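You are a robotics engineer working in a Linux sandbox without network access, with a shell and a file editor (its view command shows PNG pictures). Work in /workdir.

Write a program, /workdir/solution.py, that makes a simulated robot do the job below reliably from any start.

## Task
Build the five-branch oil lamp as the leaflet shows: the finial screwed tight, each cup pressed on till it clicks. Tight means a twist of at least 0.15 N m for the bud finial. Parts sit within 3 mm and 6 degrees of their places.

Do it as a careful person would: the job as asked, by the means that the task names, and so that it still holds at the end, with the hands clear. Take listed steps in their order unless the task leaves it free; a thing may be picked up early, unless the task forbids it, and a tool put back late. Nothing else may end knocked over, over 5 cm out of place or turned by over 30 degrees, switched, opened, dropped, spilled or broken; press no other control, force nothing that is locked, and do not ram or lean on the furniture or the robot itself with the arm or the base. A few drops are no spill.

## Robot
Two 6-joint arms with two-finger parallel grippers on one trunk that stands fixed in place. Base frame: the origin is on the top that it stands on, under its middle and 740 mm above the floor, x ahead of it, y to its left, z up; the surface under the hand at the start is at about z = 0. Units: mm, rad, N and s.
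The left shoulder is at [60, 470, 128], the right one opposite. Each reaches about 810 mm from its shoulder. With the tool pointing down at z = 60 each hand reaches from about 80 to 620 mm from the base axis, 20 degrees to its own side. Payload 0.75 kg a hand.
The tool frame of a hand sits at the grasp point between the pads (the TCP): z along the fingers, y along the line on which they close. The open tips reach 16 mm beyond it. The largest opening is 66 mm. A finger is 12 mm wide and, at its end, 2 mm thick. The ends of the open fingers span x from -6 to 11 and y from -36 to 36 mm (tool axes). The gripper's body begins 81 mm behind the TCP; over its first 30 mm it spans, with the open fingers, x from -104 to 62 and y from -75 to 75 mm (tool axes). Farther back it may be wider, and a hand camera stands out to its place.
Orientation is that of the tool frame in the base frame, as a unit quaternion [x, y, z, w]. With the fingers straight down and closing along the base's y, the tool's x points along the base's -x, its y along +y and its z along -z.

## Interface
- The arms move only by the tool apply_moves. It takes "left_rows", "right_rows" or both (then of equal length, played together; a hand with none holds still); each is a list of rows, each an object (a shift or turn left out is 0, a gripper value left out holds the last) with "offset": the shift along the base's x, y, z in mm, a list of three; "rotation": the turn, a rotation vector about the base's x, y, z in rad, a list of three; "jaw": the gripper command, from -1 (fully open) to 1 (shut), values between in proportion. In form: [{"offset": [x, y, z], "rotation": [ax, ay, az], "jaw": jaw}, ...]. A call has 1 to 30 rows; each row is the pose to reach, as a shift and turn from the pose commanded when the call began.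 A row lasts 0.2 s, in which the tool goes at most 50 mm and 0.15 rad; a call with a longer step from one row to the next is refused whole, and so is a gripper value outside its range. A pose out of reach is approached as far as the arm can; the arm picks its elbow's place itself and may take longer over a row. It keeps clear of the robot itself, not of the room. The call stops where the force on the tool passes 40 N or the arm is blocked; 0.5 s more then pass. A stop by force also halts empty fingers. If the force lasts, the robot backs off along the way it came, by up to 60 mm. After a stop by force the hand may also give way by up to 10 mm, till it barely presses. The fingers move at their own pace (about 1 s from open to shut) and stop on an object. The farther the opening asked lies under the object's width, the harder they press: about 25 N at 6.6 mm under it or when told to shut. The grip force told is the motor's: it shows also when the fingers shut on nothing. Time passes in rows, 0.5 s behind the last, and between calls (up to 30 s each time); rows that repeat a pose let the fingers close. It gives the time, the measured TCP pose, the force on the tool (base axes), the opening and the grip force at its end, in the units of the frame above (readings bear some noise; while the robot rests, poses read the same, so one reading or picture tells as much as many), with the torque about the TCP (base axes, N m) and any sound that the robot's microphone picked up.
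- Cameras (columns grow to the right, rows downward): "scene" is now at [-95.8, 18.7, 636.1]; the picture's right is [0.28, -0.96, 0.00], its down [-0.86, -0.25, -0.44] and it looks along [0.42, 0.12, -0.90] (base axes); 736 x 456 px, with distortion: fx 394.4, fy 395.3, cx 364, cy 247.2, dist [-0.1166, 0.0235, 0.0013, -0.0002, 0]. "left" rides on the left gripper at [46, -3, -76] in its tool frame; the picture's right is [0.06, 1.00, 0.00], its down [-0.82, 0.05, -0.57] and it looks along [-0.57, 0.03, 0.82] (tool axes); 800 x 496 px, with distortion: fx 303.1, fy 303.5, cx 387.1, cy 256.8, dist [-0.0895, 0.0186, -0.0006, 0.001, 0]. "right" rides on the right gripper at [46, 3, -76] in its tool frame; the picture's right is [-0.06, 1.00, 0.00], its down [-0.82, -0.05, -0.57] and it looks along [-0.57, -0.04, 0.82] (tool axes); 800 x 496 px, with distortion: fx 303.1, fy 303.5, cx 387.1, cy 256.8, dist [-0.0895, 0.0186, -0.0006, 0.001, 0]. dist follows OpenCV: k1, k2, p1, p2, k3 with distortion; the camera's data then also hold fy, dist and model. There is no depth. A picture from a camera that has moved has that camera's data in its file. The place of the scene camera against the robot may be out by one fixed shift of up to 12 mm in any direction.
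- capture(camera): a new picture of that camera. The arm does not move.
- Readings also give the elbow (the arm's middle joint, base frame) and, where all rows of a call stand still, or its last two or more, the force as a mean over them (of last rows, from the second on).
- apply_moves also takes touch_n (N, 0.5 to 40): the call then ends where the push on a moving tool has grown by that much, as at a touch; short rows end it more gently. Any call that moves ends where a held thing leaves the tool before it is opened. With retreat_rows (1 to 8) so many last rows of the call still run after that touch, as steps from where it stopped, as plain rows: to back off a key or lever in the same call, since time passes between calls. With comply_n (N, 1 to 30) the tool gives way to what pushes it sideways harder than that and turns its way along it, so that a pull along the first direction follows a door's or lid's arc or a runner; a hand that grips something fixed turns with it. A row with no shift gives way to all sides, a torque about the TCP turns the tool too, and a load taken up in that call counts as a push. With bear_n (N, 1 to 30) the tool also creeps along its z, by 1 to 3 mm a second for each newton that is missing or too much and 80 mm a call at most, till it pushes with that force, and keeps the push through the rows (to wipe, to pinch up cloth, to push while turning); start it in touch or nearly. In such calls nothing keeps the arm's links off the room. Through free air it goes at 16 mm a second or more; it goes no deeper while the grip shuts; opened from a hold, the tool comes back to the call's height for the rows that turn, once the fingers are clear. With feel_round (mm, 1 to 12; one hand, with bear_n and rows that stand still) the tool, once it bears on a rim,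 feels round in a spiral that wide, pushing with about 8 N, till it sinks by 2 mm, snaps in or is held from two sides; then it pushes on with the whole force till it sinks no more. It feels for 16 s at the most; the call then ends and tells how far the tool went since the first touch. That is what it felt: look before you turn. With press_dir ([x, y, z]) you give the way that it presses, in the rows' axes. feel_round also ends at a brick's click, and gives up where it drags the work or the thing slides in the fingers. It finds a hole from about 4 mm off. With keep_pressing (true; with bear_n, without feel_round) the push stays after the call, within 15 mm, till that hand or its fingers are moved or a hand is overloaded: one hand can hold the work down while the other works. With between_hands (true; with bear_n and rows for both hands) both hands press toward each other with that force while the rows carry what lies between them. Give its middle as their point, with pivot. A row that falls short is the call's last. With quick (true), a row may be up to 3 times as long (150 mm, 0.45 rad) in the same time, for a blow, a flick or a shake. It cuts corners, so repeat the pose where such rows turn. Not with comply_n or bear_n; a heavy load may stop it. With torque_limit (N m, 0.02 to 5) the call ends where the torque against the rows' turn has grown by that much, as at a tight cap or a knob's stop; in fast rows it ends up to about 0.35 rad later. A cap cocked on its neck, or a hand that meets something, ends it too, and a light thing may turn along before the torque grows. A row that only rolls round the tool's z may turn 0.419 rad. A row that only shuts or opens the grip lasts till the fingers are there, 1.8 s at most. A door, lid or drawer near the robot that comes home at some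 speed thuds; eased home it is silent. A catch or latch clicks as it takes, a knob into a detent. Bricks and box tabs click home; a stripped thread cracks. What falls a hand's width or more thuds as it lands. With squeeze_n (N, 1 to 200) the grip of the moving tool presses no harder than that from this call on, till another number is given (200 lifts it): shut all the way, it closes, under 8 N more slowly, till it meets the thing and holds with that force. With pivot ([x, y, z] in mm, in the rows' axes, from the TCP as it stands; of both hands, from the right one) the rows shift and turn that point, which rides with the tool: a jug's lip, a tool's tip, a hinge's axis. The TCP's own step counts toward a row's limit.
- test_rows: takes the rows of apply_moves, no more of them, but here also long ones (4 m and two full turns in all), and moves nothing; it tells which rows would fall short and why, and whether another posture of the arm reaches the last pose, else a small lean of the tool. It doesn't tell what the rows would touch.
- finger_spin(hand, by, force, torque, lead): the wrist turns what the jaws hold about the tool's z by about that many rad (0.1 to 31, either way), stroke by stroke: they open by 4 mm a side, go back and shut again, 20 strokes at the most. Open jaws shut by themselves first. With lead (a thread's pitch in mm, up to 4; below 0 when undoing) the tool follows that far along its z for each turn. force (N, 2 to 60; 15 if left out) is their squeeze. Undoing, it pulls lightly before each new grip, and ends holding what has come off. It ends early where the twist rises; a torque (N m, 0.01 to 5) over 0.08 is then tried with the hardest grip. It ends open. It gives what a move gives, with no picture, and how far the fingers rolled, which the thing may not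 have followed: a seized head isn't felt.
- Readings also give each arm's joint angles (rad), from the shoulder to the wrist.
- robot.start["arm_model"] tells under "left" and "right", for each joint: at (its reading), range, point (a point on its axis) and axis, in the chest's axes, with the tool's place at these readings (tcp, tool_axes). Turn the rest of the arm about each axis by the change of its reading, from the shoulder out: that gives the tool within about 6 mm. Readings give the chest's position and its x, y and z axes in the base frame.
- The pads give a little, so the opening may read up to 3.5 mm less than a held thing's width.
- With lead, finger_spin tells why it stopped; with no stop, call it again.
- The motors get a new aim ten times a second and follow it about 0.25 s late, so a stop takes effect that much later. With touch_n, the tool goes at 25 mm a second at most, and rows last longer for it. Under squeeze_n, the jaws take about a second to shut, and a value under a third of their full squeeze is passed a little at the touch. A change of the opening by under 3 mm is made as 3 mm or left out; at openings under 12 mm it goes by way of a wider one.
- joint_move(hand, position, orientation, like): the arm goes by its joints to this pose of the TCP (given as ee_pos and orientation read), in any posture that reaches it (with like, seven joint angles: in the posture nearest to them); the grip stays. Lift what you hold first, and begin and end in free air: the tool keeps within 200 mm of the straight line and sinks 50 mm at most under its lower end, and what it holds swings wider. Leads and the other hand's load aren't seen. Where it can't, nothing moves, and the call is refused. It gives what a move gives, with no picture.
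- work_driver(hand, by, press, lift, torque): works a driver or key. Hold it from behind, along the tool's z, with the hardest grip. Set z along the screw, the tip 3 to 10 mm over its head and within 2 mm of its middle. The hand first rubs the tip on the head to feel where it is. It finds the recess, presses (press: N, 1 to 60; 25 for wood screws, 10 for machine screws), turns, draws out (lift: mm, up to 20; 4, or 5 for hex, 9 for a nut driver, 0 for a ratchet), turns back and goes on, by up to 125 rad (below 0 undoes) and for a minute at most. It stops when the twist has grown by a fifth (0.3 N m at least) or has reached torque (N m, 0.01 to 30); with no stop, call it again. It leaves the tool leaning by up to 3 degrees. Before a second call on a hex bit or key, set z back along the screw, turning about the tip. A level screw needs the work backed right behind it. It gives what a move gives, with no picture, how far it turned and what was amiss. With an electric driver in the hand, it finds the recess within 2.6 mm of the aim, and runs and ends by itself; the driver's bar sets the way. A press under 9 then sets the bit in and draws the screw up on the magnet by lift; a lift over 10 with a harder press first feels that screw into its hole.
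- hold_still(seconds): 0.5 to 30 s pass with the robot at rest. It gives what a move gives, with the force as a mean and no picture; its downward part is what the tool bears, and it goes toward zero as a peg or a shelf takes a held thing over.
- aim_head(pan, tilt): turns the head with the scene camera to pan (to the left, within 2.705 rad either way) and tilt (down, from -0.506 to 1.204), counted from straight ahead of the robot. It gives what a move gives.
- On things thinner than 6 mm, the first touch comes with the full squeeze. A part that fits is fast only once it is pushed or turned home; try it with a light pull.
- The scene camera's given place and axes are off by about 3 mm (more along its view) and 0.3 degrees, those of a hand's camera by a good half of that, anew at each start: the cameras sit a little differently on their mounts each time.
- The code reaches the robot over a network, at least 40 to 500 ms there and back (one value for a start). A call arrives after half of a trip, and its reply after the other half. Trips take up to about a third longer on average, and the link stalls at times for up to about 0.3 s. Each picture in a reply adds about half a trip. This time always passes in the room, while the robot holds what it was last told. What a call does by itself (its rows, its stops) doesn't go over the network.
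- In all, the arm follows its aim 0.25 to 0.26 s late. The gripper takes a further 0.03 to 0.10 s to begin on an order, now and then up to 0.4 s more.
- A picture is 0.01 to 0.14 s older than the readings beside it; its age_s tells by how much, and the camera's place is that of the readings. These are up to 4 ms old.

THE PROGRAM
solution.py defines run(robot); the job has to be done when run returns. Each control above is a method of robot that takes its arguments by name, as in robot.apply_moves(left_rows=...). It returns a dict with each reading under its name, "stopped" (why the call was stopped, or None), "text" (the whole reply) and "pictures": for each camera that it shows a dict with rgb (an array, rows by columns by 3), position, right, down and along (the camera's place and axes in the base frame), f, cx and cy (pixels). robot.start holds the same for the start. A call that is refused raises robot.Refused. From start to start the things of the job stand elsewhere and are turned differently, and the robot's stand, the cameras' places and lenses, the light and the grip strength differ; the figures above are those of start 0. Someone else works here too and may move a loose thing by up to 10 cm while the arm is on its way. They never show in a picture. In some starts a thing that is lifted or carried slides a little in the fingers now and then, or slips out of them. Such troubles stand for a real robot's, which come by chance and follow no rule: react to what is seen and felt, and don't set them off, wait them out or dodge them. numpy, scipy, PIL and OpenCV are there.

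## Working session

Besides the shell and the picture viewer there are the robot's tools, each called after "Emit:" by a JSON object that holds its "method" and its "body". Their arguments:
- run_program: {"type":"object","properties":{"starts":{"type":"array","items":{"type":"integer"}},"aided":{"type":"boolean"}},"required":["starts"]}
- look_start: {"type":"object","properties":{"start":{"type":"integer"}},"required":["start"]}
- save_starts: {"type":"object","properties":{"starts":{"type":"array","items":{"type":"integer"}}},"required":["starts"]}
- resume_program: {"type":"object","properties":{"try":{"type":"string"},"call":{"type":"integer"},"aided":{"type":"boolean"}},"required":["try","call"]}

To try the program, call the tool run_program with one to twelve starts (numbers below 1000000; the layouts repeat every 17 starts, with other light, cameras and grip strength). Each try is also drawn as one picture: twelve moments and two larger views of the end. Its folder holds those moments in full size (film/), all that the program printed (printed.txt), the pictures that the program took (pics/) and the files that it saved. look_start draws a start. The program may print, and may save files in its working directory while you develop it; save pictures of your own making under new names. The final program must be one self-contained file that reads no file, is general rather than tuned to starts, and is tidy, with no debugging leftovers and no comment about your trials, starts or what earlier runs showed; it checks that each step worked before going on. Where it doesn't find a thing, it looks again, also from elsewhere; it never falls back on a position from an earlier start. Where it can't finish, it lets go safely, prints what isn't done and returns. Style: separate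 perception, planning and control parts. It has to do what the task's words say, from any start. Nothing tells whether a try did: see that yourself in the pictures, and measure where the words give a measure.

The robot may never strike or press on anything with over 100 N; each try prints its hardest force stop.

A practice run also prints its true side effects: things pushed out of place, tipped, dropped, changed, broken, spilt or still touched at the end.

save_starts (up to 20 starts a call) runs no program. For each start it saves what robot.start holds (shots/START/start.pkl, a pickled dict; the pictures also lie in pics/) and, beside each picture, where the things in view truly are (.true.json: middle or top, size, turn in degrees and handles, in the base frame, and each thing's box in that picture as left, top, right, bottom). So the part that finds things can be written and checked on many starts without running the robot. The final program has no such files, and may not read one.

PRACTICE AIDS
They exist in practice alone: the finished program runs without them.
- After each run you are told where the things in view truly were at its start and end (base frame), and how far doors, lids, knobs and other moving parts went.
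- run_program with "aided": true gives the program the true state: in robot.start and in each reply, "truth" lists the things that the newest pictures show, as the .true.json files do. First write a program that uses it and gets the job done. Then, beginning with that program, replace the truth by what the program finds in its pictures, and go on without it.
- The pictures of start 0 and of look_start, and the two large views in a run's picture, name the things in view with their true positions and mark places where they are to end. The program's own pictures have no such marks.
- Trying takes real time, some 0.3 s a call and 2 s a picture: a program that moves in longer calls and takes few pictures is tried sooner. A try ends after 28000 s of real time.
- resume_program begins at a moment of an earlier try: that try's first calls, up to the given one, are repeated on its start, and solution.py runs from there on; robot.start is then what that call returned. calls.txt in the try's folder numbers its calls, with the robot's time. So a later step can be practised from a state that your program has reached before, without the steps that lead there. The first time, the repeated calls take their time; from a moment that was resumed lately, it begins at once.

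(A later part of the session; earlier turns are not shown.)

```bash
cd /workdir; ls -R runs | head -70; head -c 2500 runs/002_start6/printed.txt; cat runs/002_start6/calls.txt | cut -c1-400
```

```text
runs:
002_start6

runs/002_start6:
calls.txt
film
film.png
pics
printed.txt
solution.py

runs/002_start6/film:
00_0s.png
01_6s.png
02_6s.png
03_6s.png
04_6s.png
05_12s.png
06_12s.png
07_18s.png
08_18s.png
09_23s.png
10_23s.png
11_23s.png

runs/002_start6/pics:
000_left.json
000_left.png
000_right.json
000_right.png
000_scene.json
000_scene.png
005_scene.json
005_scene.png
007_right.json
007_right.png
010_right.json
010_right.png
012_right.json
012_right.png
014_right.json
014_right.png
017_right.json
017_right.png
019_right.json
019_right.png
021_right.json
021_right.png
022_scene.json
022_scene.png
/workdir/runs/002_start6 3.13.15 (main, Aug  5 2026, 12:25:43) [GCC 15.3.0] 2 ['.link', 'solution.py', 'printed.txt', 'pics']
move left [330, 350, 330] [333.8, 345.7, 328.6] None [] 1.69
clock: 2.7
left_ee_pos: [333.8, 345.7, 328.6]
left_orientation: [0.0, 1.0, 0.001, -0.011]
left_wrist_force: [1.2, -0.5, -5.0]
left_wrist_torque: [-0.02, -0.29, 0.06]
left_opening: 66.1
left_gripper_force: 0.1
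left_joint angles: [0.421, -0.127, 0.0, 1.375, 0.009, 1.916, 0.422]
left_elbow: [79.0, 461.0, 432.9]
right_ee_pos: [377.2, -344.1, 219.9]
right_orientation: [-0.002, 1.0, -0.002, -0.005]
right_wrist_force: [1.0, -0.1, 0.1]
right_wrist_torque: [0.11, -0.01, 0.0]
right_opening: 66.1
right_gripper_force: 0.0
right_joint angles: [0.377, -0.052, 0.0, 1.66, 0.0, 1.546, 0.374]
right_elbow: [101.0, -454.1, 431.2]
left joints allow a turn about the tool's z of: [3.316, -2.618]
chest position: [0.0, -0.0, 128.3]
chest axes: [[1.0, 0.0, 0.0], [0.0, 1.0, 0.0], [0.0, 0.0, 1.0]]
head pan, tilt: [0.213, 1.014]
dict_keys(['stopped', 'text', 'clock', 'left_ee_pos', 'left_orientation', 'left_wrist_force', 'left_wrist_torque', 'left_opening', 'left_gripper_force', 'left_joint angles', 'left_elbow', 'right_ee_pos', 'right_orientation', 'right_wrist_force', 'right_wrist_torque', 'right_opening', 'right_gripper_force', 'right_joint angles', 'right_elbow', "left joints allow a turn about the tool's z of", 'chest position', 'chest axes', 'head pan, tilt', 'truth', 'pictures'])
move right [330, -350, 330] [335.1, -346.3, 323.1] None [] 1.03
clock: 6.0
left_ee_pos: [333.9, 346.7, 329.8]
left_orientation: [-0.001, 1.0, 0.0, -0.01]
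left_wrist_force: [1.9, -1.1, -3.7]
left_wrist_torque: [-0.02, -0.24, 0.05]
left_opening: 66.1
left_gripper_force: 0.0
left_joint angles: [0.417, -0.129, 0.0, 1.374, 0.009, 1.918, 0.421]
left_elbow: [79.1, 461.9, 433.1]
right_ee_pos: [334.5, -346.6, 324.3]
right_orientation: [-0.003, 1.0, -0.006, -0.013]
right_wrist_force: [0.7, -0.4, -4.2]
right_wrist_torque: [0.18, -0.2, 0.05]
right_opening: 66.1
right_gripper_force: 0.1
right_joint angles: [0.422, -0.127, 0.0, 1.391, 0.0, 1.908, 0.417]
right_elbow: [78.9, -461.1, 433.1]
chest position: [0.0, -0.0, 128.3]
chest axes: [[1.0, 0.0, 0.0], [0.0, 1.0, 0.0], [0.0, 0.0, 1.0]]
head pan, tilt: [-0.002, 0.852]
cap scene 1.71
taken dict_keys(['stopped', 'text', 'taken', 'truth', 'pictures'])
[{'name': 'lamp foot', 'centre': [200.0, -12.0, 100.0], 'size': [124.0, 124.0, 200.0], 'yaw': 55.0, 'tilt': 0, 'foot_top_z': [0.0, 200.0]}1 2.7 s apply_moves
2 4.6 s apply_moves
3 6.0 s aim_head
4 6.4 s capture
5 9.6 s apply_moves
6 10.0 s capture
7 11.6 s apply_moves
8 12.0 s capture
9 13.4 s apply_moves
10 13.8 s capture
11 15.0 s apply_moves
12 15.4 s capture
13 17.5 s apply_moves
14 17.9 s capture
15 19.8 s apply_moves
16 20.1 s capture
17 21.9 s apply_moves
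18 22.3 s capture
19 22.8 s capture
```

View /workdir/runs/002_start6/film.png

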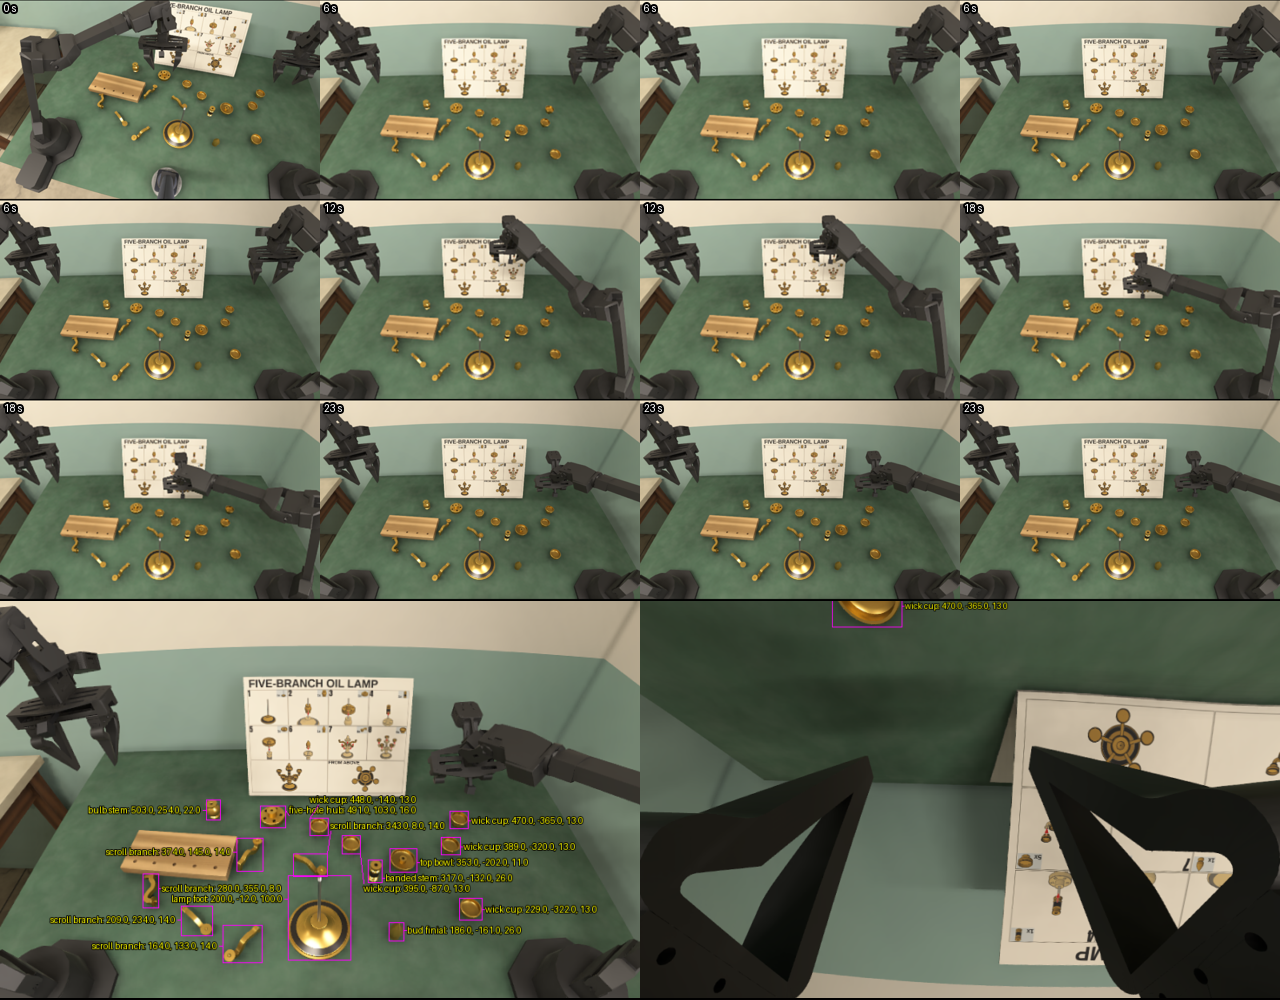

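```bash
cd /workdir; python3 -c "
import cv2,numpy as np
ims=[cv2.imread(f'runs/002_start6/pics/{n:03d}_right.png')[::-1,::-1] for n in (7,12,17,19)]
cv2.imwrite('tmp/a.png',np.vstack([np.hstack(ims[:2]),np.hstack(ims[2:])]))
s=cv2.imread('runs/002_start6/pics/005_scene.png')[80:235,270:490]
cv2.imwrite('tmp/b.png',cv2.resize(s,None,fx=6,fy=6,interpolation=cv2.INTER_CUBIC))
"
```

```text
(no output)
```

View /workdir/tmp/a.png

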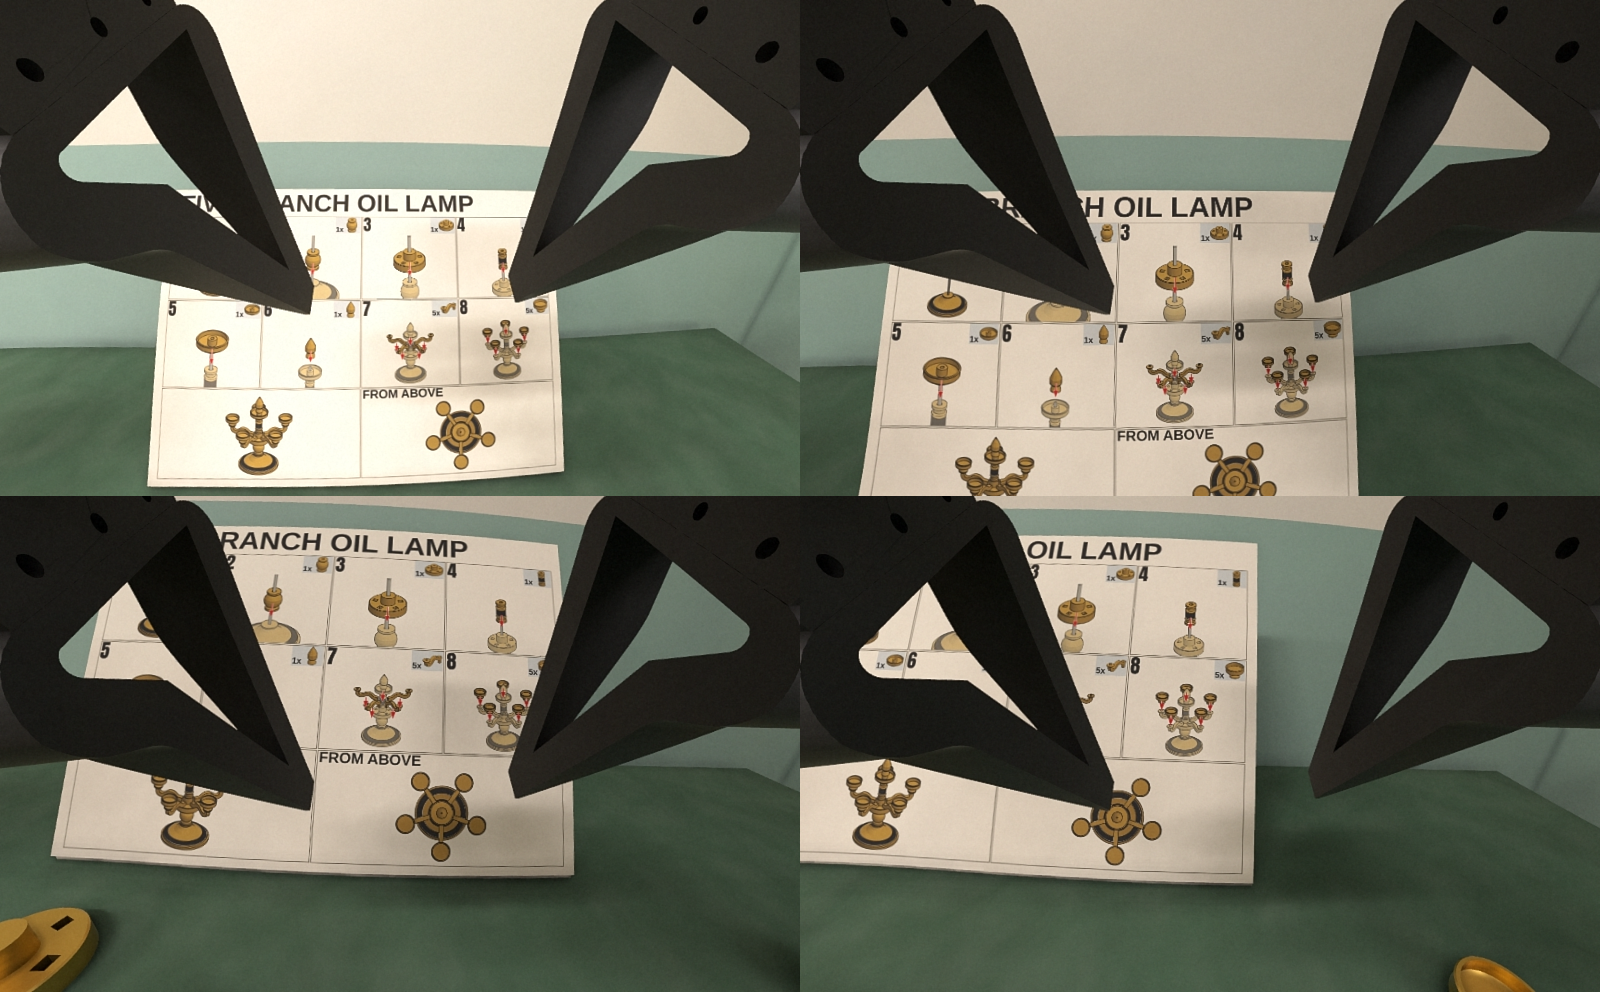

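View /workdir/tmp/b.png

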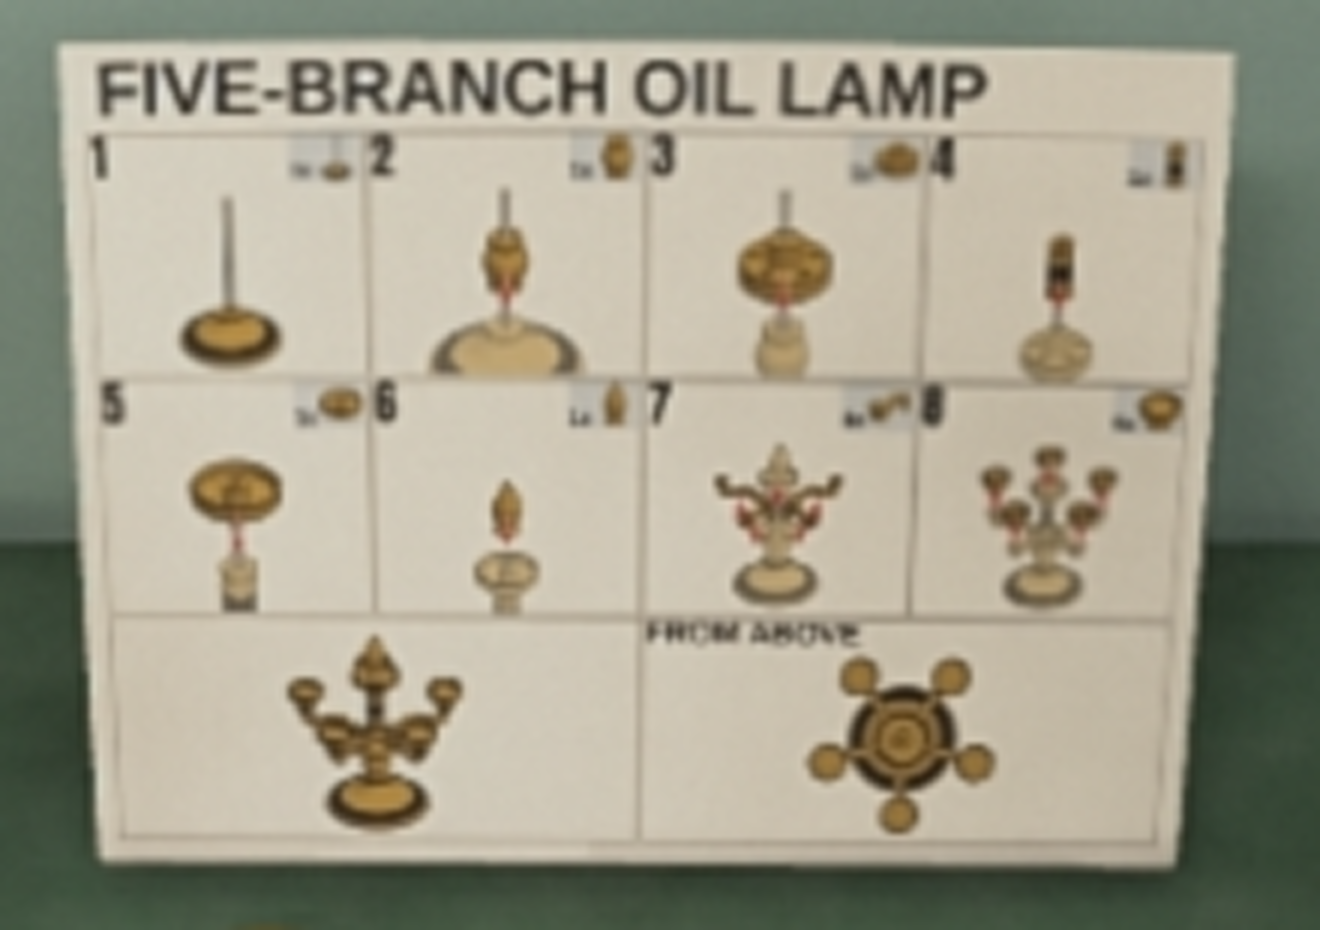

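```bash
cd /workdir; mkdir -p dev; cat > dev/lib0.py <<'E'
import numpy as np, time, pickle, cv2
from scipy.spatial.transform import Rotation as Rot
np.set_printoptions(precision=2,suppress=True,linewidth=170)
SIDE={'left':-1,'right':1}
def rx(a): c,s=np.cos(a),np.sin(a); return np.array([[1,0,0],[0,c,-s],[0,s,c]])
def ry(a): c,s=np.cos(a),np.sin(a); return np.array([[c,0,s],[0,1,0],[-s,0,c]])
def rz(a): c,s=np.cos(a),np.sin(a); return np.array([[c,-s,0],[s,c,0],[0,0,1]])
def rv(w): return Rot.from_rotvec(w).as_matrix()
def lg(R): return Rot.from_matrix(R).as_rotvec()
L1=np.hypot(300,59.55); A1=np.arctan2(59.55,300); L2=300.; L3=199.7
def sh(h): return np.array([60.,-470*SIDE[h],128])
def fk(h,q):
    s=SIDE[h]; R0=rz(s*q[0]); e=sh(h)+R0@ry(q[1]+A1)@[0,0,L1]
    R2=R0@ry(q[1]+q[2]); w=e+R2[:,2]*L2
    R=R2@rz(s*q[3])@ry(q[4])@rz(s*q[5])
    return w+R[:,2]*L3,R
def ik(h,p,R):
    s=SIDE[h]; w=p-R[:,2]*L3-sh(h); a=np.arctan2(w[1],w[0]); r=np.hypot(*w[:2]); d=np.linalg.norm(w)
    if d>L1+L2: return None
    b=np.arccos((d*d-L1*L1-L2*L2)/(2*L1*L2))
    u=np.arctan2(r,w[2])-np.arctan2(L2*np.sin(b),L1+L2*np.cos(b))
    M=(rz(a)@ry(u+b)).T@R
    return np.array([s*a,u-A1,b+A1,s*np.arctan2(M[1,2],M[0,2]),np.arccos(np.clip(M[2,2],-1,1)),s*np.arctan2(M[2,1],-M[2,0])])
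def tool(az,tilt=0,roll=0):
    "az: heading that the camera looks to; tilt: fingers lean toward it"
    return rz(az)@ry(np.pi-tilt)@rz(roll)
def azim(h,p): d=np.asarray(p)[:2]-sh(h)[:2]; return np.arctan2(d[1],d[0])
class Dev:
    def __init__(s,robot):
        s.r=robot; s.last=robot.start; s.log=[]; s.truth=robot.start.get('truth')
        s.cmd={h:s.pose(h) for h in SIDE}
    def pose(s,h): return np.array(s.last[h+'_ee_pos'],float),Rot.from_quat(s.last[h+'_orientation']).as_matrix()
    def q(s,h): return np.delete(s.last[h+'_joint angles'],2)
    def rows(s,h,rows,**k):
        r=s.r.apply_moves(**{h+'_rows':rows},**k); s.last=r
        if r['stopped'] or not r['text'].startswith('clock'): print('!!',r['stopped'],r['text'].split('clock')[0])
        ex=r['text'].split('head pan, tilt')[1].split('\n')[1:]
        if ex: print('++',ex)
        return r
    def move(s,h,p,R=None,jaw=None,step=30,hold=0,**k):
        p0,R0=s.cmd[h]; R=R0 if R is None else R; p=np.array(p,float); d=p-p0; w=lg(R@R0.T)
        n=int(max(np.linalg.norm(d)/step,np.linalg.norm(w)/0.14))+1
        if n+hold>30:
            s.move(h,p0+d/2,rv(w/2)@R0,jaw,step); return s.move(h,p,R,jaw,step,hold,**k)
        rows=[dict(offset=list(d*min(1,(i+1)/n)),rotation=list(w*min(1,(i+1)/n))) for i in range(n+hold)]
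        if jaw is not None: rows[0]['jaw']=jaw
        r=s.rows(h,rows,**k); s.cmd[h]=(p,R); return r
    def cap(s,c,tag=''):
        r=s.r.capture(camera=c); p=r['pictures'][c]
        s.log.append(dict(tag=tag,cam=c,pic=p,state={k:v for k,v in s.last.items() if k not in('pictures','text')},truth=r.get('truth')))
        return r
    def save(s): pickle.dump(s.log,open('log.pkl','wb'))
E
cat > solution.py <<'E'
import sys; sys.path.insert(0,'/workdir/dev')
from lib0 import *
def run(robot):
    d=Dev(robot)
    def view(h,tag,c,views):
        c=np.array(c,float); a=azim(h,c)
        for daz,tilt,back in views:
            R=tool(a+daz,tilt); p=c-R@(np.array([-46,0,76])/89*back); p[2]=max(p[2],42)
            q=ik(h,p,R)
            if q is None or q[2]<0.4: print('skip',tag,daz,tilt); continue
            cp=d.cmd[h][0]
            d.move(h,[cp[0],cp[1],max(cp[2],120)])
            d.move(h,[p[0],p[1],120],R); d.move(h,p,R,hold=3)
            print(tag,p,d.pose(h)[0]-p,np.degrees(lg(d.pose(h)[1]@R.T)),'fk',fk(h,d.q(h))[0]-d.pose(h)[0],'dq',(d.q(h)-q)*1000,d.last[h+'_wrist_force'])
            d.cap(h,tag)
    V=[(0,0.8,50),(0,0.0,55),(0,-0.55,55)]
    d.move('left',[330,330,230])
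    view('right','cup',[229,-322,15],V[1:])
    view('right','cup',[470,-365,15],V[:1])
    view('right','finial',[186,-161,30],V)
    view('right','bowl',[353,-202,12],V)
    view('right','banded',[317,-132,30],[(0.5,0.8,50)]+V[1:])
    view('right','foot',[200,-12,20],[(-0.2,0.8,120)])
    d.move('right',d.cmd['right'][0]+[0,0,150]);d.cap('right','rod')
    R=tool(azim('right',[200,-12]),0.8); d.move('right',np.array([200,-12,205])-R@(np.array([-46,0,76])/89*5),R,hold=3);d.cap('right','rod')
    d.move('right',d.cmd['right'][0]-R@(np.array([46,0,-76])/89*30),R,hold=3);d.cap('right','rod')
    d.move('right',[230,-200,230])
    view('left','bulb',[503,254,25],V)
    view('left','hub',[491,103,18],V[:2]+[(0,-0.2,55)])
    view('left','branch',[374,145,15],V+[(-1.0,0.5,50)])
    view('left','side',[280,355,10],V[1:])
    view('left','branch',[209,234,15],V[1:]+[(0.35,0.6,50),(1.9,0,55),(-1.2,0,55)])
    d.save()
E
```

```text
(no output)
```

Emit:
{"method": "run_program", "body": {"starts": [6], "aided": true}}

```text
start 6: the program ran to its end; ended at 186 s after 120 calls; force stops 0; side effects: none; picture: runs/003_start6/film.png
truly, at the start (base frame, mm): lamp foot middle [200.0, -12.0, 100.0], turned 55.0 degrees; bulb stem middle [503.0, 254.0, 22.0], turned 129.0 degrees; five-hole hub middle [491.0, 103.0, 16.0], turned -92.0 degrees; banded stem middle [317.0, -132.0, 26.0], turned -136.0 degrees; top bowl middle [353.0, -202.0, 11.0], turned 13.0 degrees; scroll branch middle [374.0, 145.0, 14.0], turned -28.0 degrees; scroll branch middle [164.0, 133.0, 14.0], turned 141.0 degrees; scroll branch middle [280.0, 355.0, 8.0], turned -176.0 degrees; scroll branch middle [343.0, 8.0, 14.0], turned -124.0 degrees; scroll branch middle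 [209.0, 234.0, 14.0], turned -129.0 degrees; bud finial middle [186.0, -161.0, 26.0], turned 12.0 degrees; wick cup middle [395.0, -87.0, 13.0], turned 165.0 degrees; wick cup middle [389.0, -320.0, 13.0], turned -147.0 degrees; wick cup middle [448.0, -14.0, 13.0], turned 81.0 degrees; wick cup middle [229.0, -322.0, 13.0], turned 139.0 degrees; wick cup middle [470.0, -365.0, 13.0], turned -177.0 degrees
truly, at the end (base frame, mm): lamp foot middle [200.0, -12.0, 100.0], turned 55.0 degrees; bulb stem middle [571.0, 242.0, 22.0], turned 121.0 degrees; five-hole hub middle [491.0, 103.0, 16.0], turned -92.0 degrees; banded stem middle [317.0, -132.0, 26.0], turned -136.0 degrees; top bowl middle [353.0, -202.0, 11.0], turned 13.0 degrees; scroll branch middle [374.0, 145.0, 14.0], turned -28.0 degrees; scroll branch middle [164.0, 133.0, 14.0], turned 141.0 degrees; scroll branch middle [280.0, 355.0, 8.0], turned -176.0 degrees; scroll branch middle [343.0, 8.0, 14.0], turned -124.0 degrees; scroll branch middle [209.0, 234.0, 14.0], turned -129.0 degrees; bud finial middle [186.0, -161.0, 26.0], turned 12.0 degrees; wick cup middle [395.0, -87.0, 13.0], turned 165.0 degrees; wick cup middle [389.0, -320.0, 13.0], turned -147.0 degrees; wick cup middle [448.0, -14.0, 13.0], turned 81.0 degrees; wick cup middle [229.0, -322.0, 13.0], turned 139.0 degrees; wick cup middle [470.0, -365.0, 13.0], turned -177.0 degrees
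0.01] dq [   3.37 -152.78  -62.18  623.37  -10.01 -654.18] [-1.6, 0.5, 4.1]
bulb [459.29 275.31  42.  ] [-0.59  0.49 41.8 ] [-0.29  0.05 -0.63] fk [ 0.35  0.11 -0.04] dq [  -8.67 -113.5   -36.23 3583.59  -73.14 2689.59] [2.5, 1.4, 3.8]
bulb [477.45 266.46  71.97] [-0.35  1.34 40.83] [-0.89  0.21 -0.02] fk [-0.13 -0.1  -0.04] dq [ -8.67 -44.51 -69.98  16.   112.9  -14.  ] [2.9, -0.9, 4.0]
skip bulb 0 -0.55
hub [453.97 134.53  42.  ] [-1.37  0.47 41.5 ] [-0.59  0.32 -0.67] fk [ 0.26 -0.08  0.28] dq [  -7.37  -93.67  -27.41  175.    119.49 -178.  ] [0.5, -1.3, 4.5]
hub [469.36 121.43  64.97] [-0.36  1.37 38.83] [-0.78  0.53  0.17] fk [-0.02 -0.31  0.18] dq [ -7.37 -27.49 -81.31  17.   106.21  -7.  ] [2.0, -1.8, 4.2]
skip hub 0 -0.2
branch [340.21 179.98  42.  ] [ 0.29 -0.28 48.7 ] [-0.36  0.17 -0.23] fk [0.08 0.28 0.37] dq [   -6.61  -147.64   -49.89 -2743.59  -133.93 -3544.59] [2.2, 1.8, 4.0]
branch [354.25 165.44  61.97] [-4.25  2.46 46.23] [-0.48  0.33 -0.17] fk [ 0.12  0.06 -0.01] dq [ -1.61 -71.92 -57.26  10.   128.58 -10.  ] [0.9, -1.8, 4.3]
branch [374.22 144.77  69.9 ] [-3.82  4.63 45.1 ] [-1.65 -0.91  0.59] fk [-0.16 -0.14  0.09] dq [ -4.61 -83.24  -7.71  10.    61.36   3.  ] [3.6, -3.5, 3.9]
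branch [383.91 186.99  42.  ] [-2.61  5.51 46.  ] [-1.83  1.45 -0.61] fk [-0.05 -0.1   0.03] dq [-26.9  -82.45 -39.37  -9.05 134.83  39.49] [1.3, -0.4, 5.0]
side [254.81 368.17  56.97] [-2.41  0.93 46.73] [-1.85 -1.79 -0.06] fk [0.02 0.2  0.21] dq [ -12.66 -139.13  -64.96   16.    160.49  -23.  ] [-1.0, -0.8, 5.4]
side [280.28 354.85  64.9 ] [-3.08  2.25 47.2 ] [-1.59 -2.05  0.37] fk [0.26 0.04 0.15] dq [  -8.66 -124.38  -33.57    7.    113.36   -7.  ] [1.8, 0.3, 3.5]
branch [193.82 258.04  61.97] [-0.02  4.76 49.73] [-2.23 -0.47 -0.06] fk [-0.06  0.56 -0.25] dq [ -23.64 -134.33  -62.63   17.    159.37  -33.  ] [-0.6, 0.4, 4.4]
branch [209.17 233.73  69.9 ] [-2.37  2.07 48.1 ] [-2.5  -0.92  0.21] fk [-0.24  0.08  0.04] dq [  -2.64 -115.48  -34.1     9.    103.98   -3.  ] [0.9, -1.2, 4.4]
branch [173.04 261.77  42.  ] [-2.34  1.93 49.8 ] [-2.16 -1.6   0.05] fk [-0.1   0.05  0.17] dq [  41.4  -213.35  -66.15  245.64  191.48 -277.72] [-1.0, 2.5, 6.1]
branch [191.16 211.87  61.97] [-4.36  4.63 49.93] [ 1.6  -2.03 -0.05] fk [ 0.26 -0.13  0.14] dq [  37.32 -100.42  -80.03  -49.    189.85   55.96] [0.3, -0.6, 5.0]
branch [225.9  256.85  61.97] [-2.1   3.75 49.23] [-1.24  1.94  0.13] fk [ 0.13 -0.13  0.12] dq [-33.39 -99.91 -85.45  45.   190.77 -50.75] [0.2, -1.0, 5.0]
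```

```bash
cd /workdir; head -30 runs/003_start6/printed.txt | cut -c1-400; cat > dev/mont.py <<'E'
import cv2,numpy as np
def mont(ims,cols,path,labels=None,scale=1):
    h=max(i.shape[0] for i in ims); w=max(i.shape[1] for i in ims)
    rows=(len(ims)+cols-1)//cols; g=np.zeros((rows*h,cols*w,3),np.uint8)
    for k,i in enumerate(ims):
        if i.ndim==2: i=np.dstack([i]*3)
        y,x=k//cols*h,k%cols*w; g[y:y+i.shape[0],x:x+i.shape[1]]=i
        if labels: cv2.putText(g,str(labels[k]),(x+4,y+int(14/scale)),0,0.45/scale,(255,255,255),max(1,int(round(1/scale))))
    if scale!=1: g=cv2.resize(g,None,fx=scale,fy=scale,interpolation=cv2.INTER_AREA if scale<1 else cv2.INTER_CUBIC)
    cv2.imwrite(path,g[...,::-1])
E
python3 -c "
import sys;sys.path.insert(0,'dev')
from mont import *;import pickle
L=pickle.load(open('runs/003_start6/log.pkl','rb'))
mont([l['pic']['rgb'][::-1,::-1] for l in L],4,'tmp/a.png',[f'{i} '+l['tag'] for i,l in enumerate(L)],0.5)
"
```

```text
cup [ 207.61 -340.73   61.97] [2.69 0.13 6.63] [ 0.85 -0.29  0.01] fk [-0.26 -0.19 -0.11] dq [-14.25 -17.28 -12.43   7.    19.12 -19.  ] [-0.4, 0.2, 4.6]
cup [ 229.24 -321.79   69.9 ] [0.16 0.89 4.  ] [ 0.67 -0.31 -0.14] fk [-0.31 -0.37 -0.34] dq [ -2.25 -14.23  -0.31   5.     3.95  -3.  ] [1.4, 1.0, 4.4]
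cup [ 422.89 -377.07   42.  ] [-1.09  1.87 48.6 ] [ 0.16 -0.45  0.15] fk [-0.17  0.26 -0.09] dq [    6.29  -164.45   -48.62  3148.59  -182.47 -3146.59] [0.1, 0.9, 4.8]
finial [ 167.64 -206.03   42.  ] [-1.54  0.53 49.7 ] [0.46 0.01 0.19] fk [-0.45 -0.67 -0.94] dq [   5.39 -234.46  -74.63 3157.59 -147.5  3129.59] [0.7, -0.9, 6.5]
finial [ 175.27 -187.32   76.97] [-1.97  0.72 50.13] [ 0.67  0.03 -0.25] fk [-0.17  0.23  0.21] dq [  3.39 -82.   -93.83   7.   165.23   3.  ] [-0.5, 1.3, 4.5]
finial [ 186.12 -160.71   84.9 ] [-0.12  1.21 47.9 ] [ 0.34  0.13 -0.24] fk [ 0.04 -0.27 -0.1 ] dq [ -1.61 -58.4  -81.13   5.   134.94   0.  ] [-1.1, 0.1, 3.6]
bowl [ 317.11 -234.82   42.  ] [-0.51  2.52 50.  ] [ 0.39 -0.31  0.33] fk [ 0.2   0.06 -0.12] dq [   6.14 -177.83  -62.97 3132.59 -196.21 3153.59] [1.4, 1.0, 5.5]
bowl [ 332.02 -221.19   58.97] [-0.82  1.59 49.63] [ 0.59 -0.26  0.01] fk [0.02 0.49 0.19] dq [  3.14 -77.57 -79.1    5.   145.08   0.  ] [1.5, 0.5, 4.9]
bowl [ 353.23 -201.79   66.9 ] [ 0.27  3.29 49.  ] [ 0.43 -0.35  0.01] fk [-0.28 -0.29 -0.14] dq [  4.14 -48.29 -87.79   3.   129.48   3.  ] [1.0, 1.7, 3.9]
banded [ 309.73 -180.09   42.  ] [-1.93  0.09 48.5 ] [0.68 0.   0.35] fk [ 0.33 -0.01  0.04] dq [  -1.97 -142.49  -40.68 -253.67   45.85  305.53] [1.1, -1.3, 3.4]
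banded [ 299.79 -154.63   76.97] [-2.99  1.33 50.63] [ 0.72 -0.16  0.07] fk [-0.21  0.15  0.22] dq [  6.3  -69.14 -84.19   5.   142.73   2.  ] [0.1, 0.8, 4.3]
banded [ 317.19 -131.75   84.9 ] [-1.19  1.15 44.9 ] [ 0.44  0.04 -0.08] fk [ 0.09 -0.2   0.17] dq [  1.3  -33.34 -93.9    5.   123.65   2.  ] [-5.5, -7.1, -0.9]
foot [ 144.38 -114.62   46.9 ] [-0.18  2.92 49.6 ] [ 0.72 -0.24 -0.03] fk [0.22 0.01 0.01] dq [   3.37 -152.78  -62.18  623.37  -10.01 -654.18] [-1.6, 0.5, 4.1]
bulb [459.29 275.31  42.  ] [-0.59  0.49 41.8 ] [-0.29  0.05 -0.63] fk [ 0.35  0.11 -0.04] dq [  -8.67 -113.5   -36.23 3583.59  -73.14 2689.59] [2.5, 1.4, 3.8]
bulb [477.45 266.46  71.97] [-0.35  1.34 40.83] [-0.89  0.21 -0.02] fk [-0.13 -0.1  -0.04] dq [ -8.67 -44.51 -69.98  16.   112.9  -14.  ] [2.9, -0.9, 4.0]
skip bulb 0 -0.55
hub [453.97 134.53  42.  ] [-1.37  0.47 41.5 ] [-0.59  0.32 -0.67] fk [ 0.26 -0.08  0.28] dq [  -7.37  -93.67  -27.41  175.    119.49 -178.  ] [0.5, -1.3, 4.5]
hub [469.36 121.43  64.97] [-0.36  1.37 38.83] [-0.78  0.53  0.17] fk [-0.02 -0.31  0.18] dq [ -7.37 -27.49 -81.31  17.   106.21  -7.  ] [2.0, -1.8, 4.2]
skip hub 0 -0.2
branch [340.21 179.98  42.  ] [ 0.29 -0.28 48.7 ] [-0.36  0.17 -0.23] fk [0.08 0.28 0.37] dq [   -6.61  -147.64   -49.89 -2743.59  -133.93 -3544.59] [2.2, 1.8, 4.0]
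branch [354.25 165.44  61.97] [-4.25  2.46 46.23] [-0.48  0.33 -0.17] fk [ 0.12  0.06 -0.01] dq [ -1.61 -71.92 -57.26  10.   128.58 -10.  ] [0.9, -1.8, 4.3]
branch [374.22 144.77  69.9 ] [-3.82  4.63 45.1 ] [-1.65 -0.91  0.59] fk [-0.16 -0.14  0.09] dq [ -4.61 -83.24  -7.71  10.    61.36   3.  ] [3.6, -3.5, 3.9]
branch [383.91 186.99  42.  ] [-2.61  5.51 46.  ] [-1.83  1.45 -0.61] fk [-0.05 -0.1   0.03] dq [-26.9  -82.45 -39.37  -9.05 134.83  39.49] [1.3, -0.4, 5.0]
side [254.81 368.17  56.97] [-2.41  0.93 46.73] [-1.85 -1.79 -0.06] fk [0.02 0.2  0.21] dq [ -12.66 -139.13  -64.96   16.    160.49  -23.  ] [-1.0, -0.8, 5.4]
side [280.28 354.85  64.9 ] [-3.08  2.25 47.2 ] [-1.59 -2.05  0.37] fk [0.26 0.04 0.15] dq [  -8.66 -124.38  -33.57    7.    113.36   -7.  ] [1.8, 0.3, 3.5]
branch [193.82 258.04  61.97] [-0.02  4.76 49.73] [-2.23 -0.47 -0.06] fk [-0.06  0.56 -0.25] dq [ -23.64 -134.33  -62.63   17.    159.37  -33.  ] [-0.6, 0.4, 4.4]
branch [209.17 233.73  69.9 ] [-2.37  2.07 48.1 ] [-2.5  -0.92  0.21] fk [-0.24  0.08  0.04] dq [  -2.64 -115.48  -34.1     9.    103.98   -3.  ] [0.9, -1.2, 4.4]
branch [173.04 261.77  42.  ] [-2.34  1.93 49.8 ] [-2.16 -1.6   0.05] fk [-0.1   0.05  0.17] dq [  41.4  -213.35  -66.15  245.64  191.48 -277.72] [-1.0, 2.5, 6.1]
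branch [191.16 211.87  61.97] [-4.36  4.63 49.93] [ 1.6  -2.03 -0.05] fk [ 0.26 -0.13  0.14] dq [  37.32 -100.42  -80.03  -49.    189.85   55.96] [0.3, -0.6, 5.0]
branch [225.9  256.85  61.97] [-2.1   3.75 49.23] [-1.24  1.94  0.13] fk [ 0.13 -0.13  0.12] dq [-33.39 -99.91 -85.45  45.   190.77 -50.75] [0.2, -1.0, 5.0]
```

View /workdir/tmp/a.png

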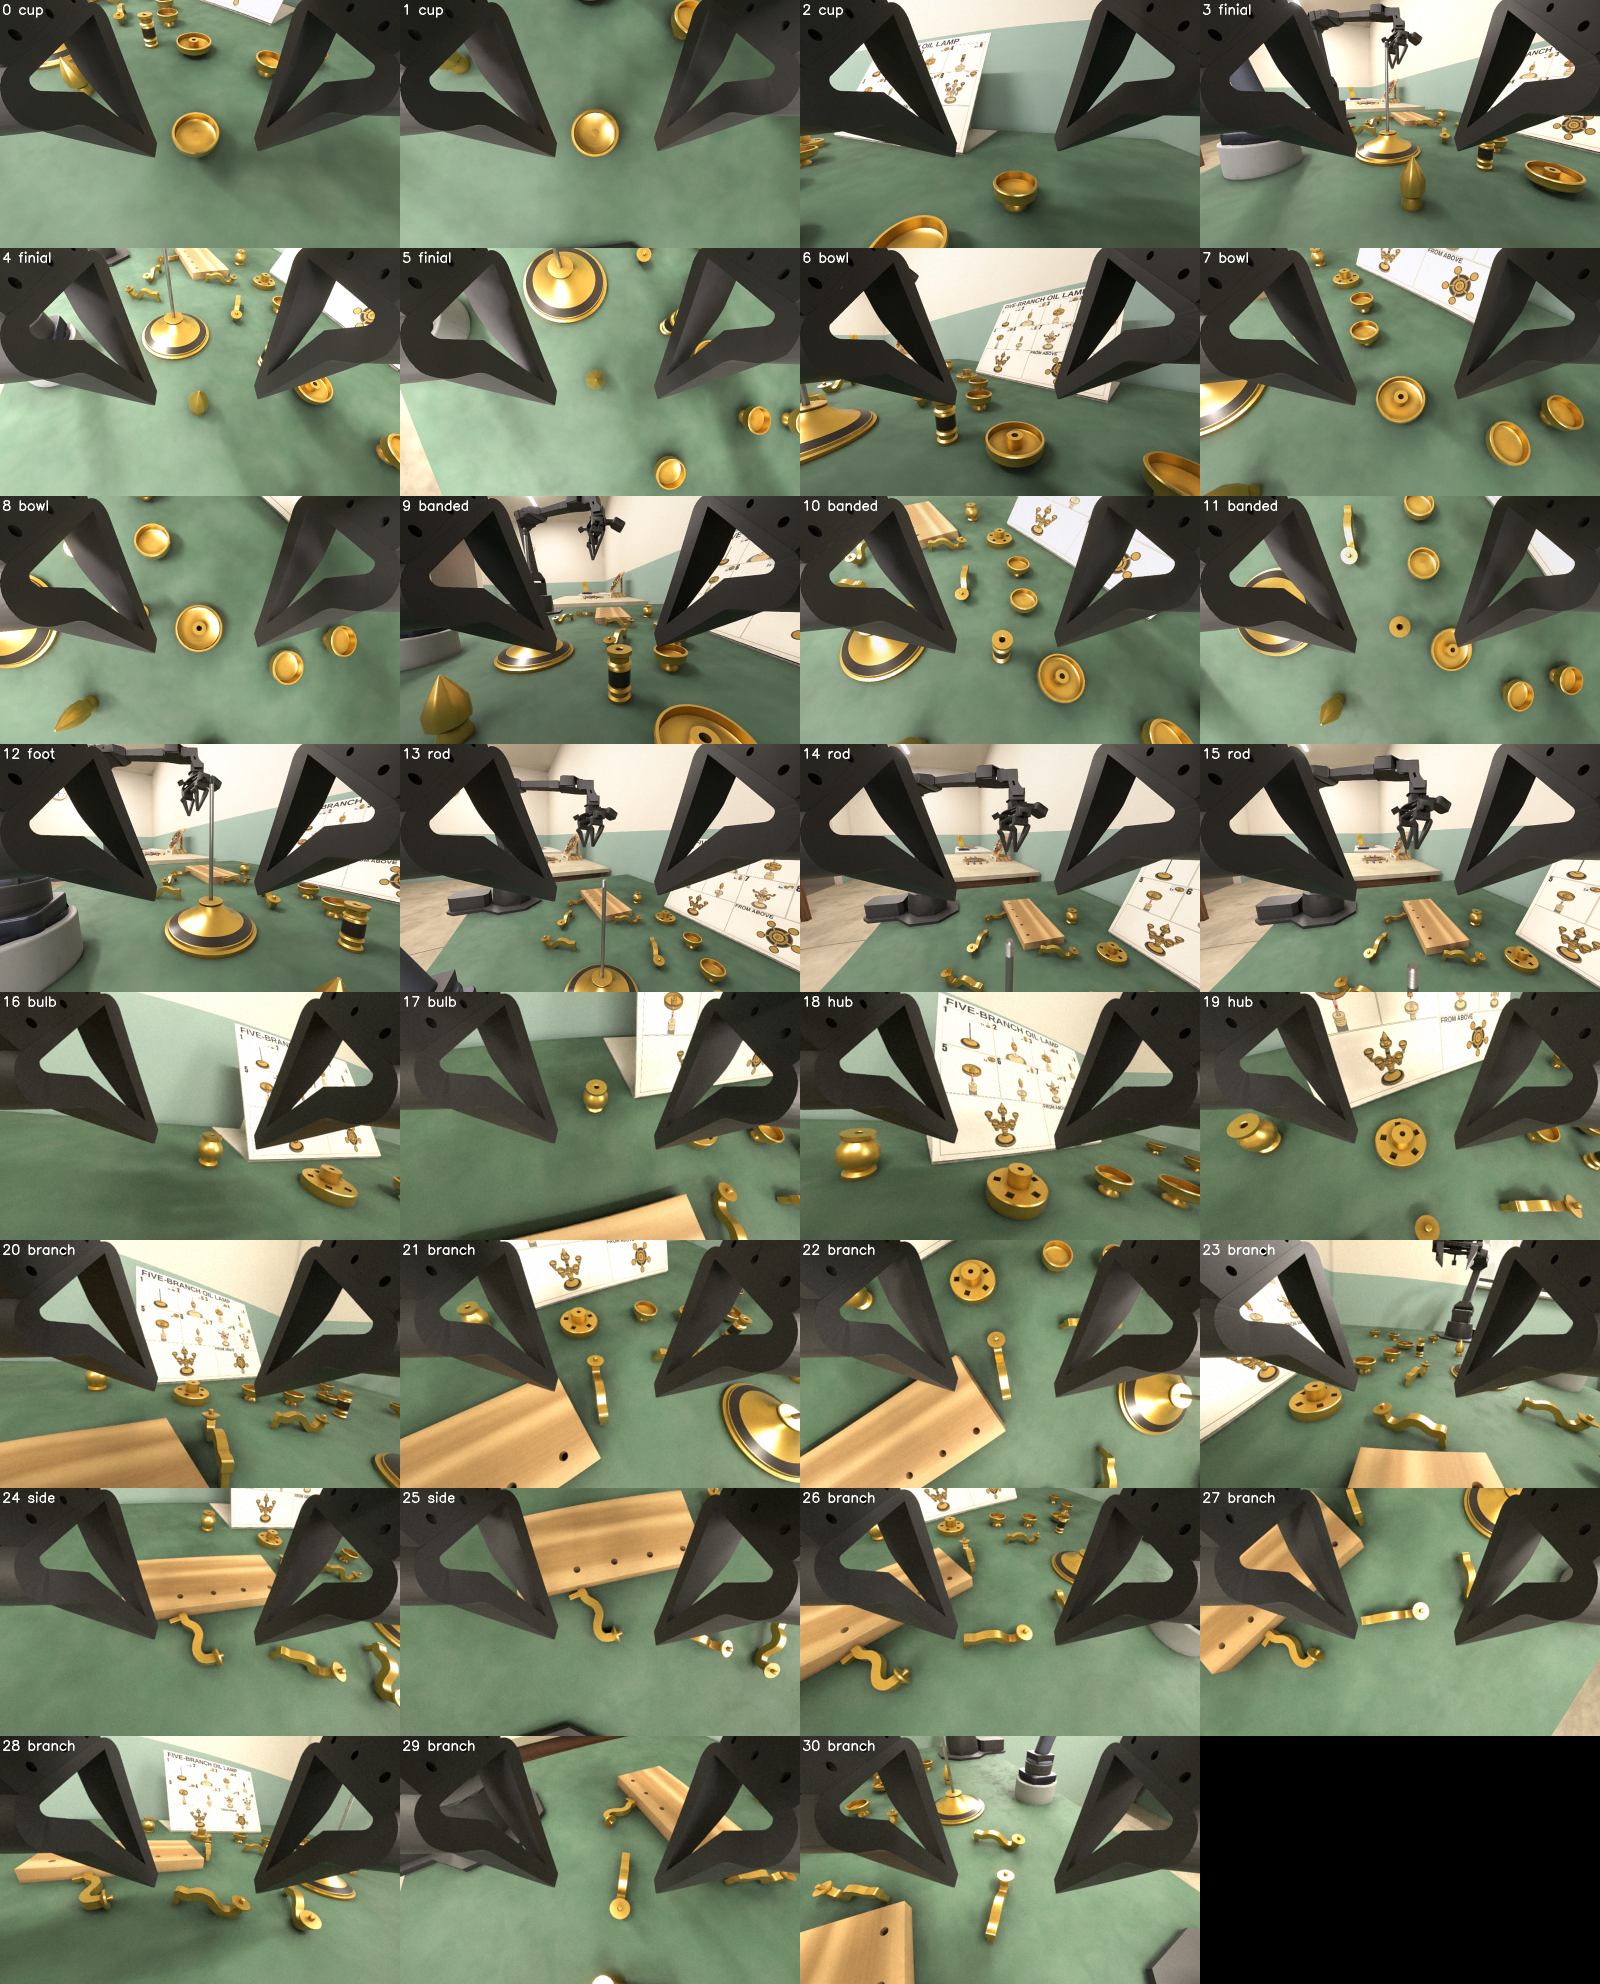

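```bash
cd /workdir; python3 -c "
import sys;sys.path.insert(0,'dev')
from mont import *;import pickle
L=pickle.load(open('runs/003_start6/log.pkl','rb'))
for i in (0,1,2,3,5,6,9,11,12,16,18,20): l=L[i];print(i,l['state'][l['cam']+'_joint angles'],l['state'][l['cam']+'_ee_pos'])
def crop(i,x,y,r=66):
    im=L[i]['pic']['rgb'][::-1,::-1]; x=(x%400)*2; y=(y%248)*2
    return cv2.resize(cv2.getRectSubPix(np.ascontiguousarray(im),(2*r,2*r),(x,y)),(396,396),interpolation=cv2.INTER_CUBIC)
C=[(0,195,135),(2,1015,190),(3,1412,183),(6,1015,443),(9,620,675),(9,447,708),(12,211,925,100),(15,1412,965,50),(18,858,1153),(18,1017,1190),(19,1400,1142),(24,197,1638),(25,597,1618),(26,880,1670),(28,212,1903,85),(29,621,1886,75),(23,1412,1423,85),(28,300,1910),(14,1008,958,40),(18,1114,1183)]
mont([crop(*c) for c in C],4,'tmp/a.png')
"
```

```text
0 [0.705, -0.386, 0.0, 2.52, 0.007, 0.997, -0.019] [210.3, -340.6, 68.6]
1 [0.717, 0.087, 0.0, 2.114, 0.005, 1.48, -0.003] [229.4, -320.9, 73.9]
2 [0.257, -0.161, 0.0, 2.484, 0.007, 0.012, -0.005] [421.8, -375.2, 90.6]
3 [1.189, -0.499, 0.0, 2.758, 0.016, 0.079, -0.012] [166.1, -205.5, 91.7]
5 [1.182, 0.325, 0.0, 1.55, 0.005, 1.812, 0.0] [186.0, -159.5, 132.8]
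6 [0.747, -0.244, 0.0, 2.56, -0.009, 0.019, 0.012] [316.6, -232.3, 92.0]
9 [0.574, -0.037, 0.0, 2.346, 1.239, 0.614, -1.838] [307.8, -180.0, 90.5]
11 [0.922, 0.656, 0.0, 1.011, 0.005, 2.021, 0.002] [316.0, -130.6, 129.8]
12 [1.504, -0.171, 0.0, 2.471, -1.333, 0.316, 1.628] [144.2, -111.7, 96.5]
16 [0.445, 0.061, 0.0, 2.244, 0.442, 0.04, -0.452] [458.7, 275.8, 83.8]
18 [0.698, 0.255, 0.0, 1.963, 0.175, 0.122, -0.178] [452.6, 135.0, 83.5]
20 [0.796, -0.072, 0.0, 2.381, 0.398, 0.031, -0.403] [340.5, 179.7, 90.7]
```

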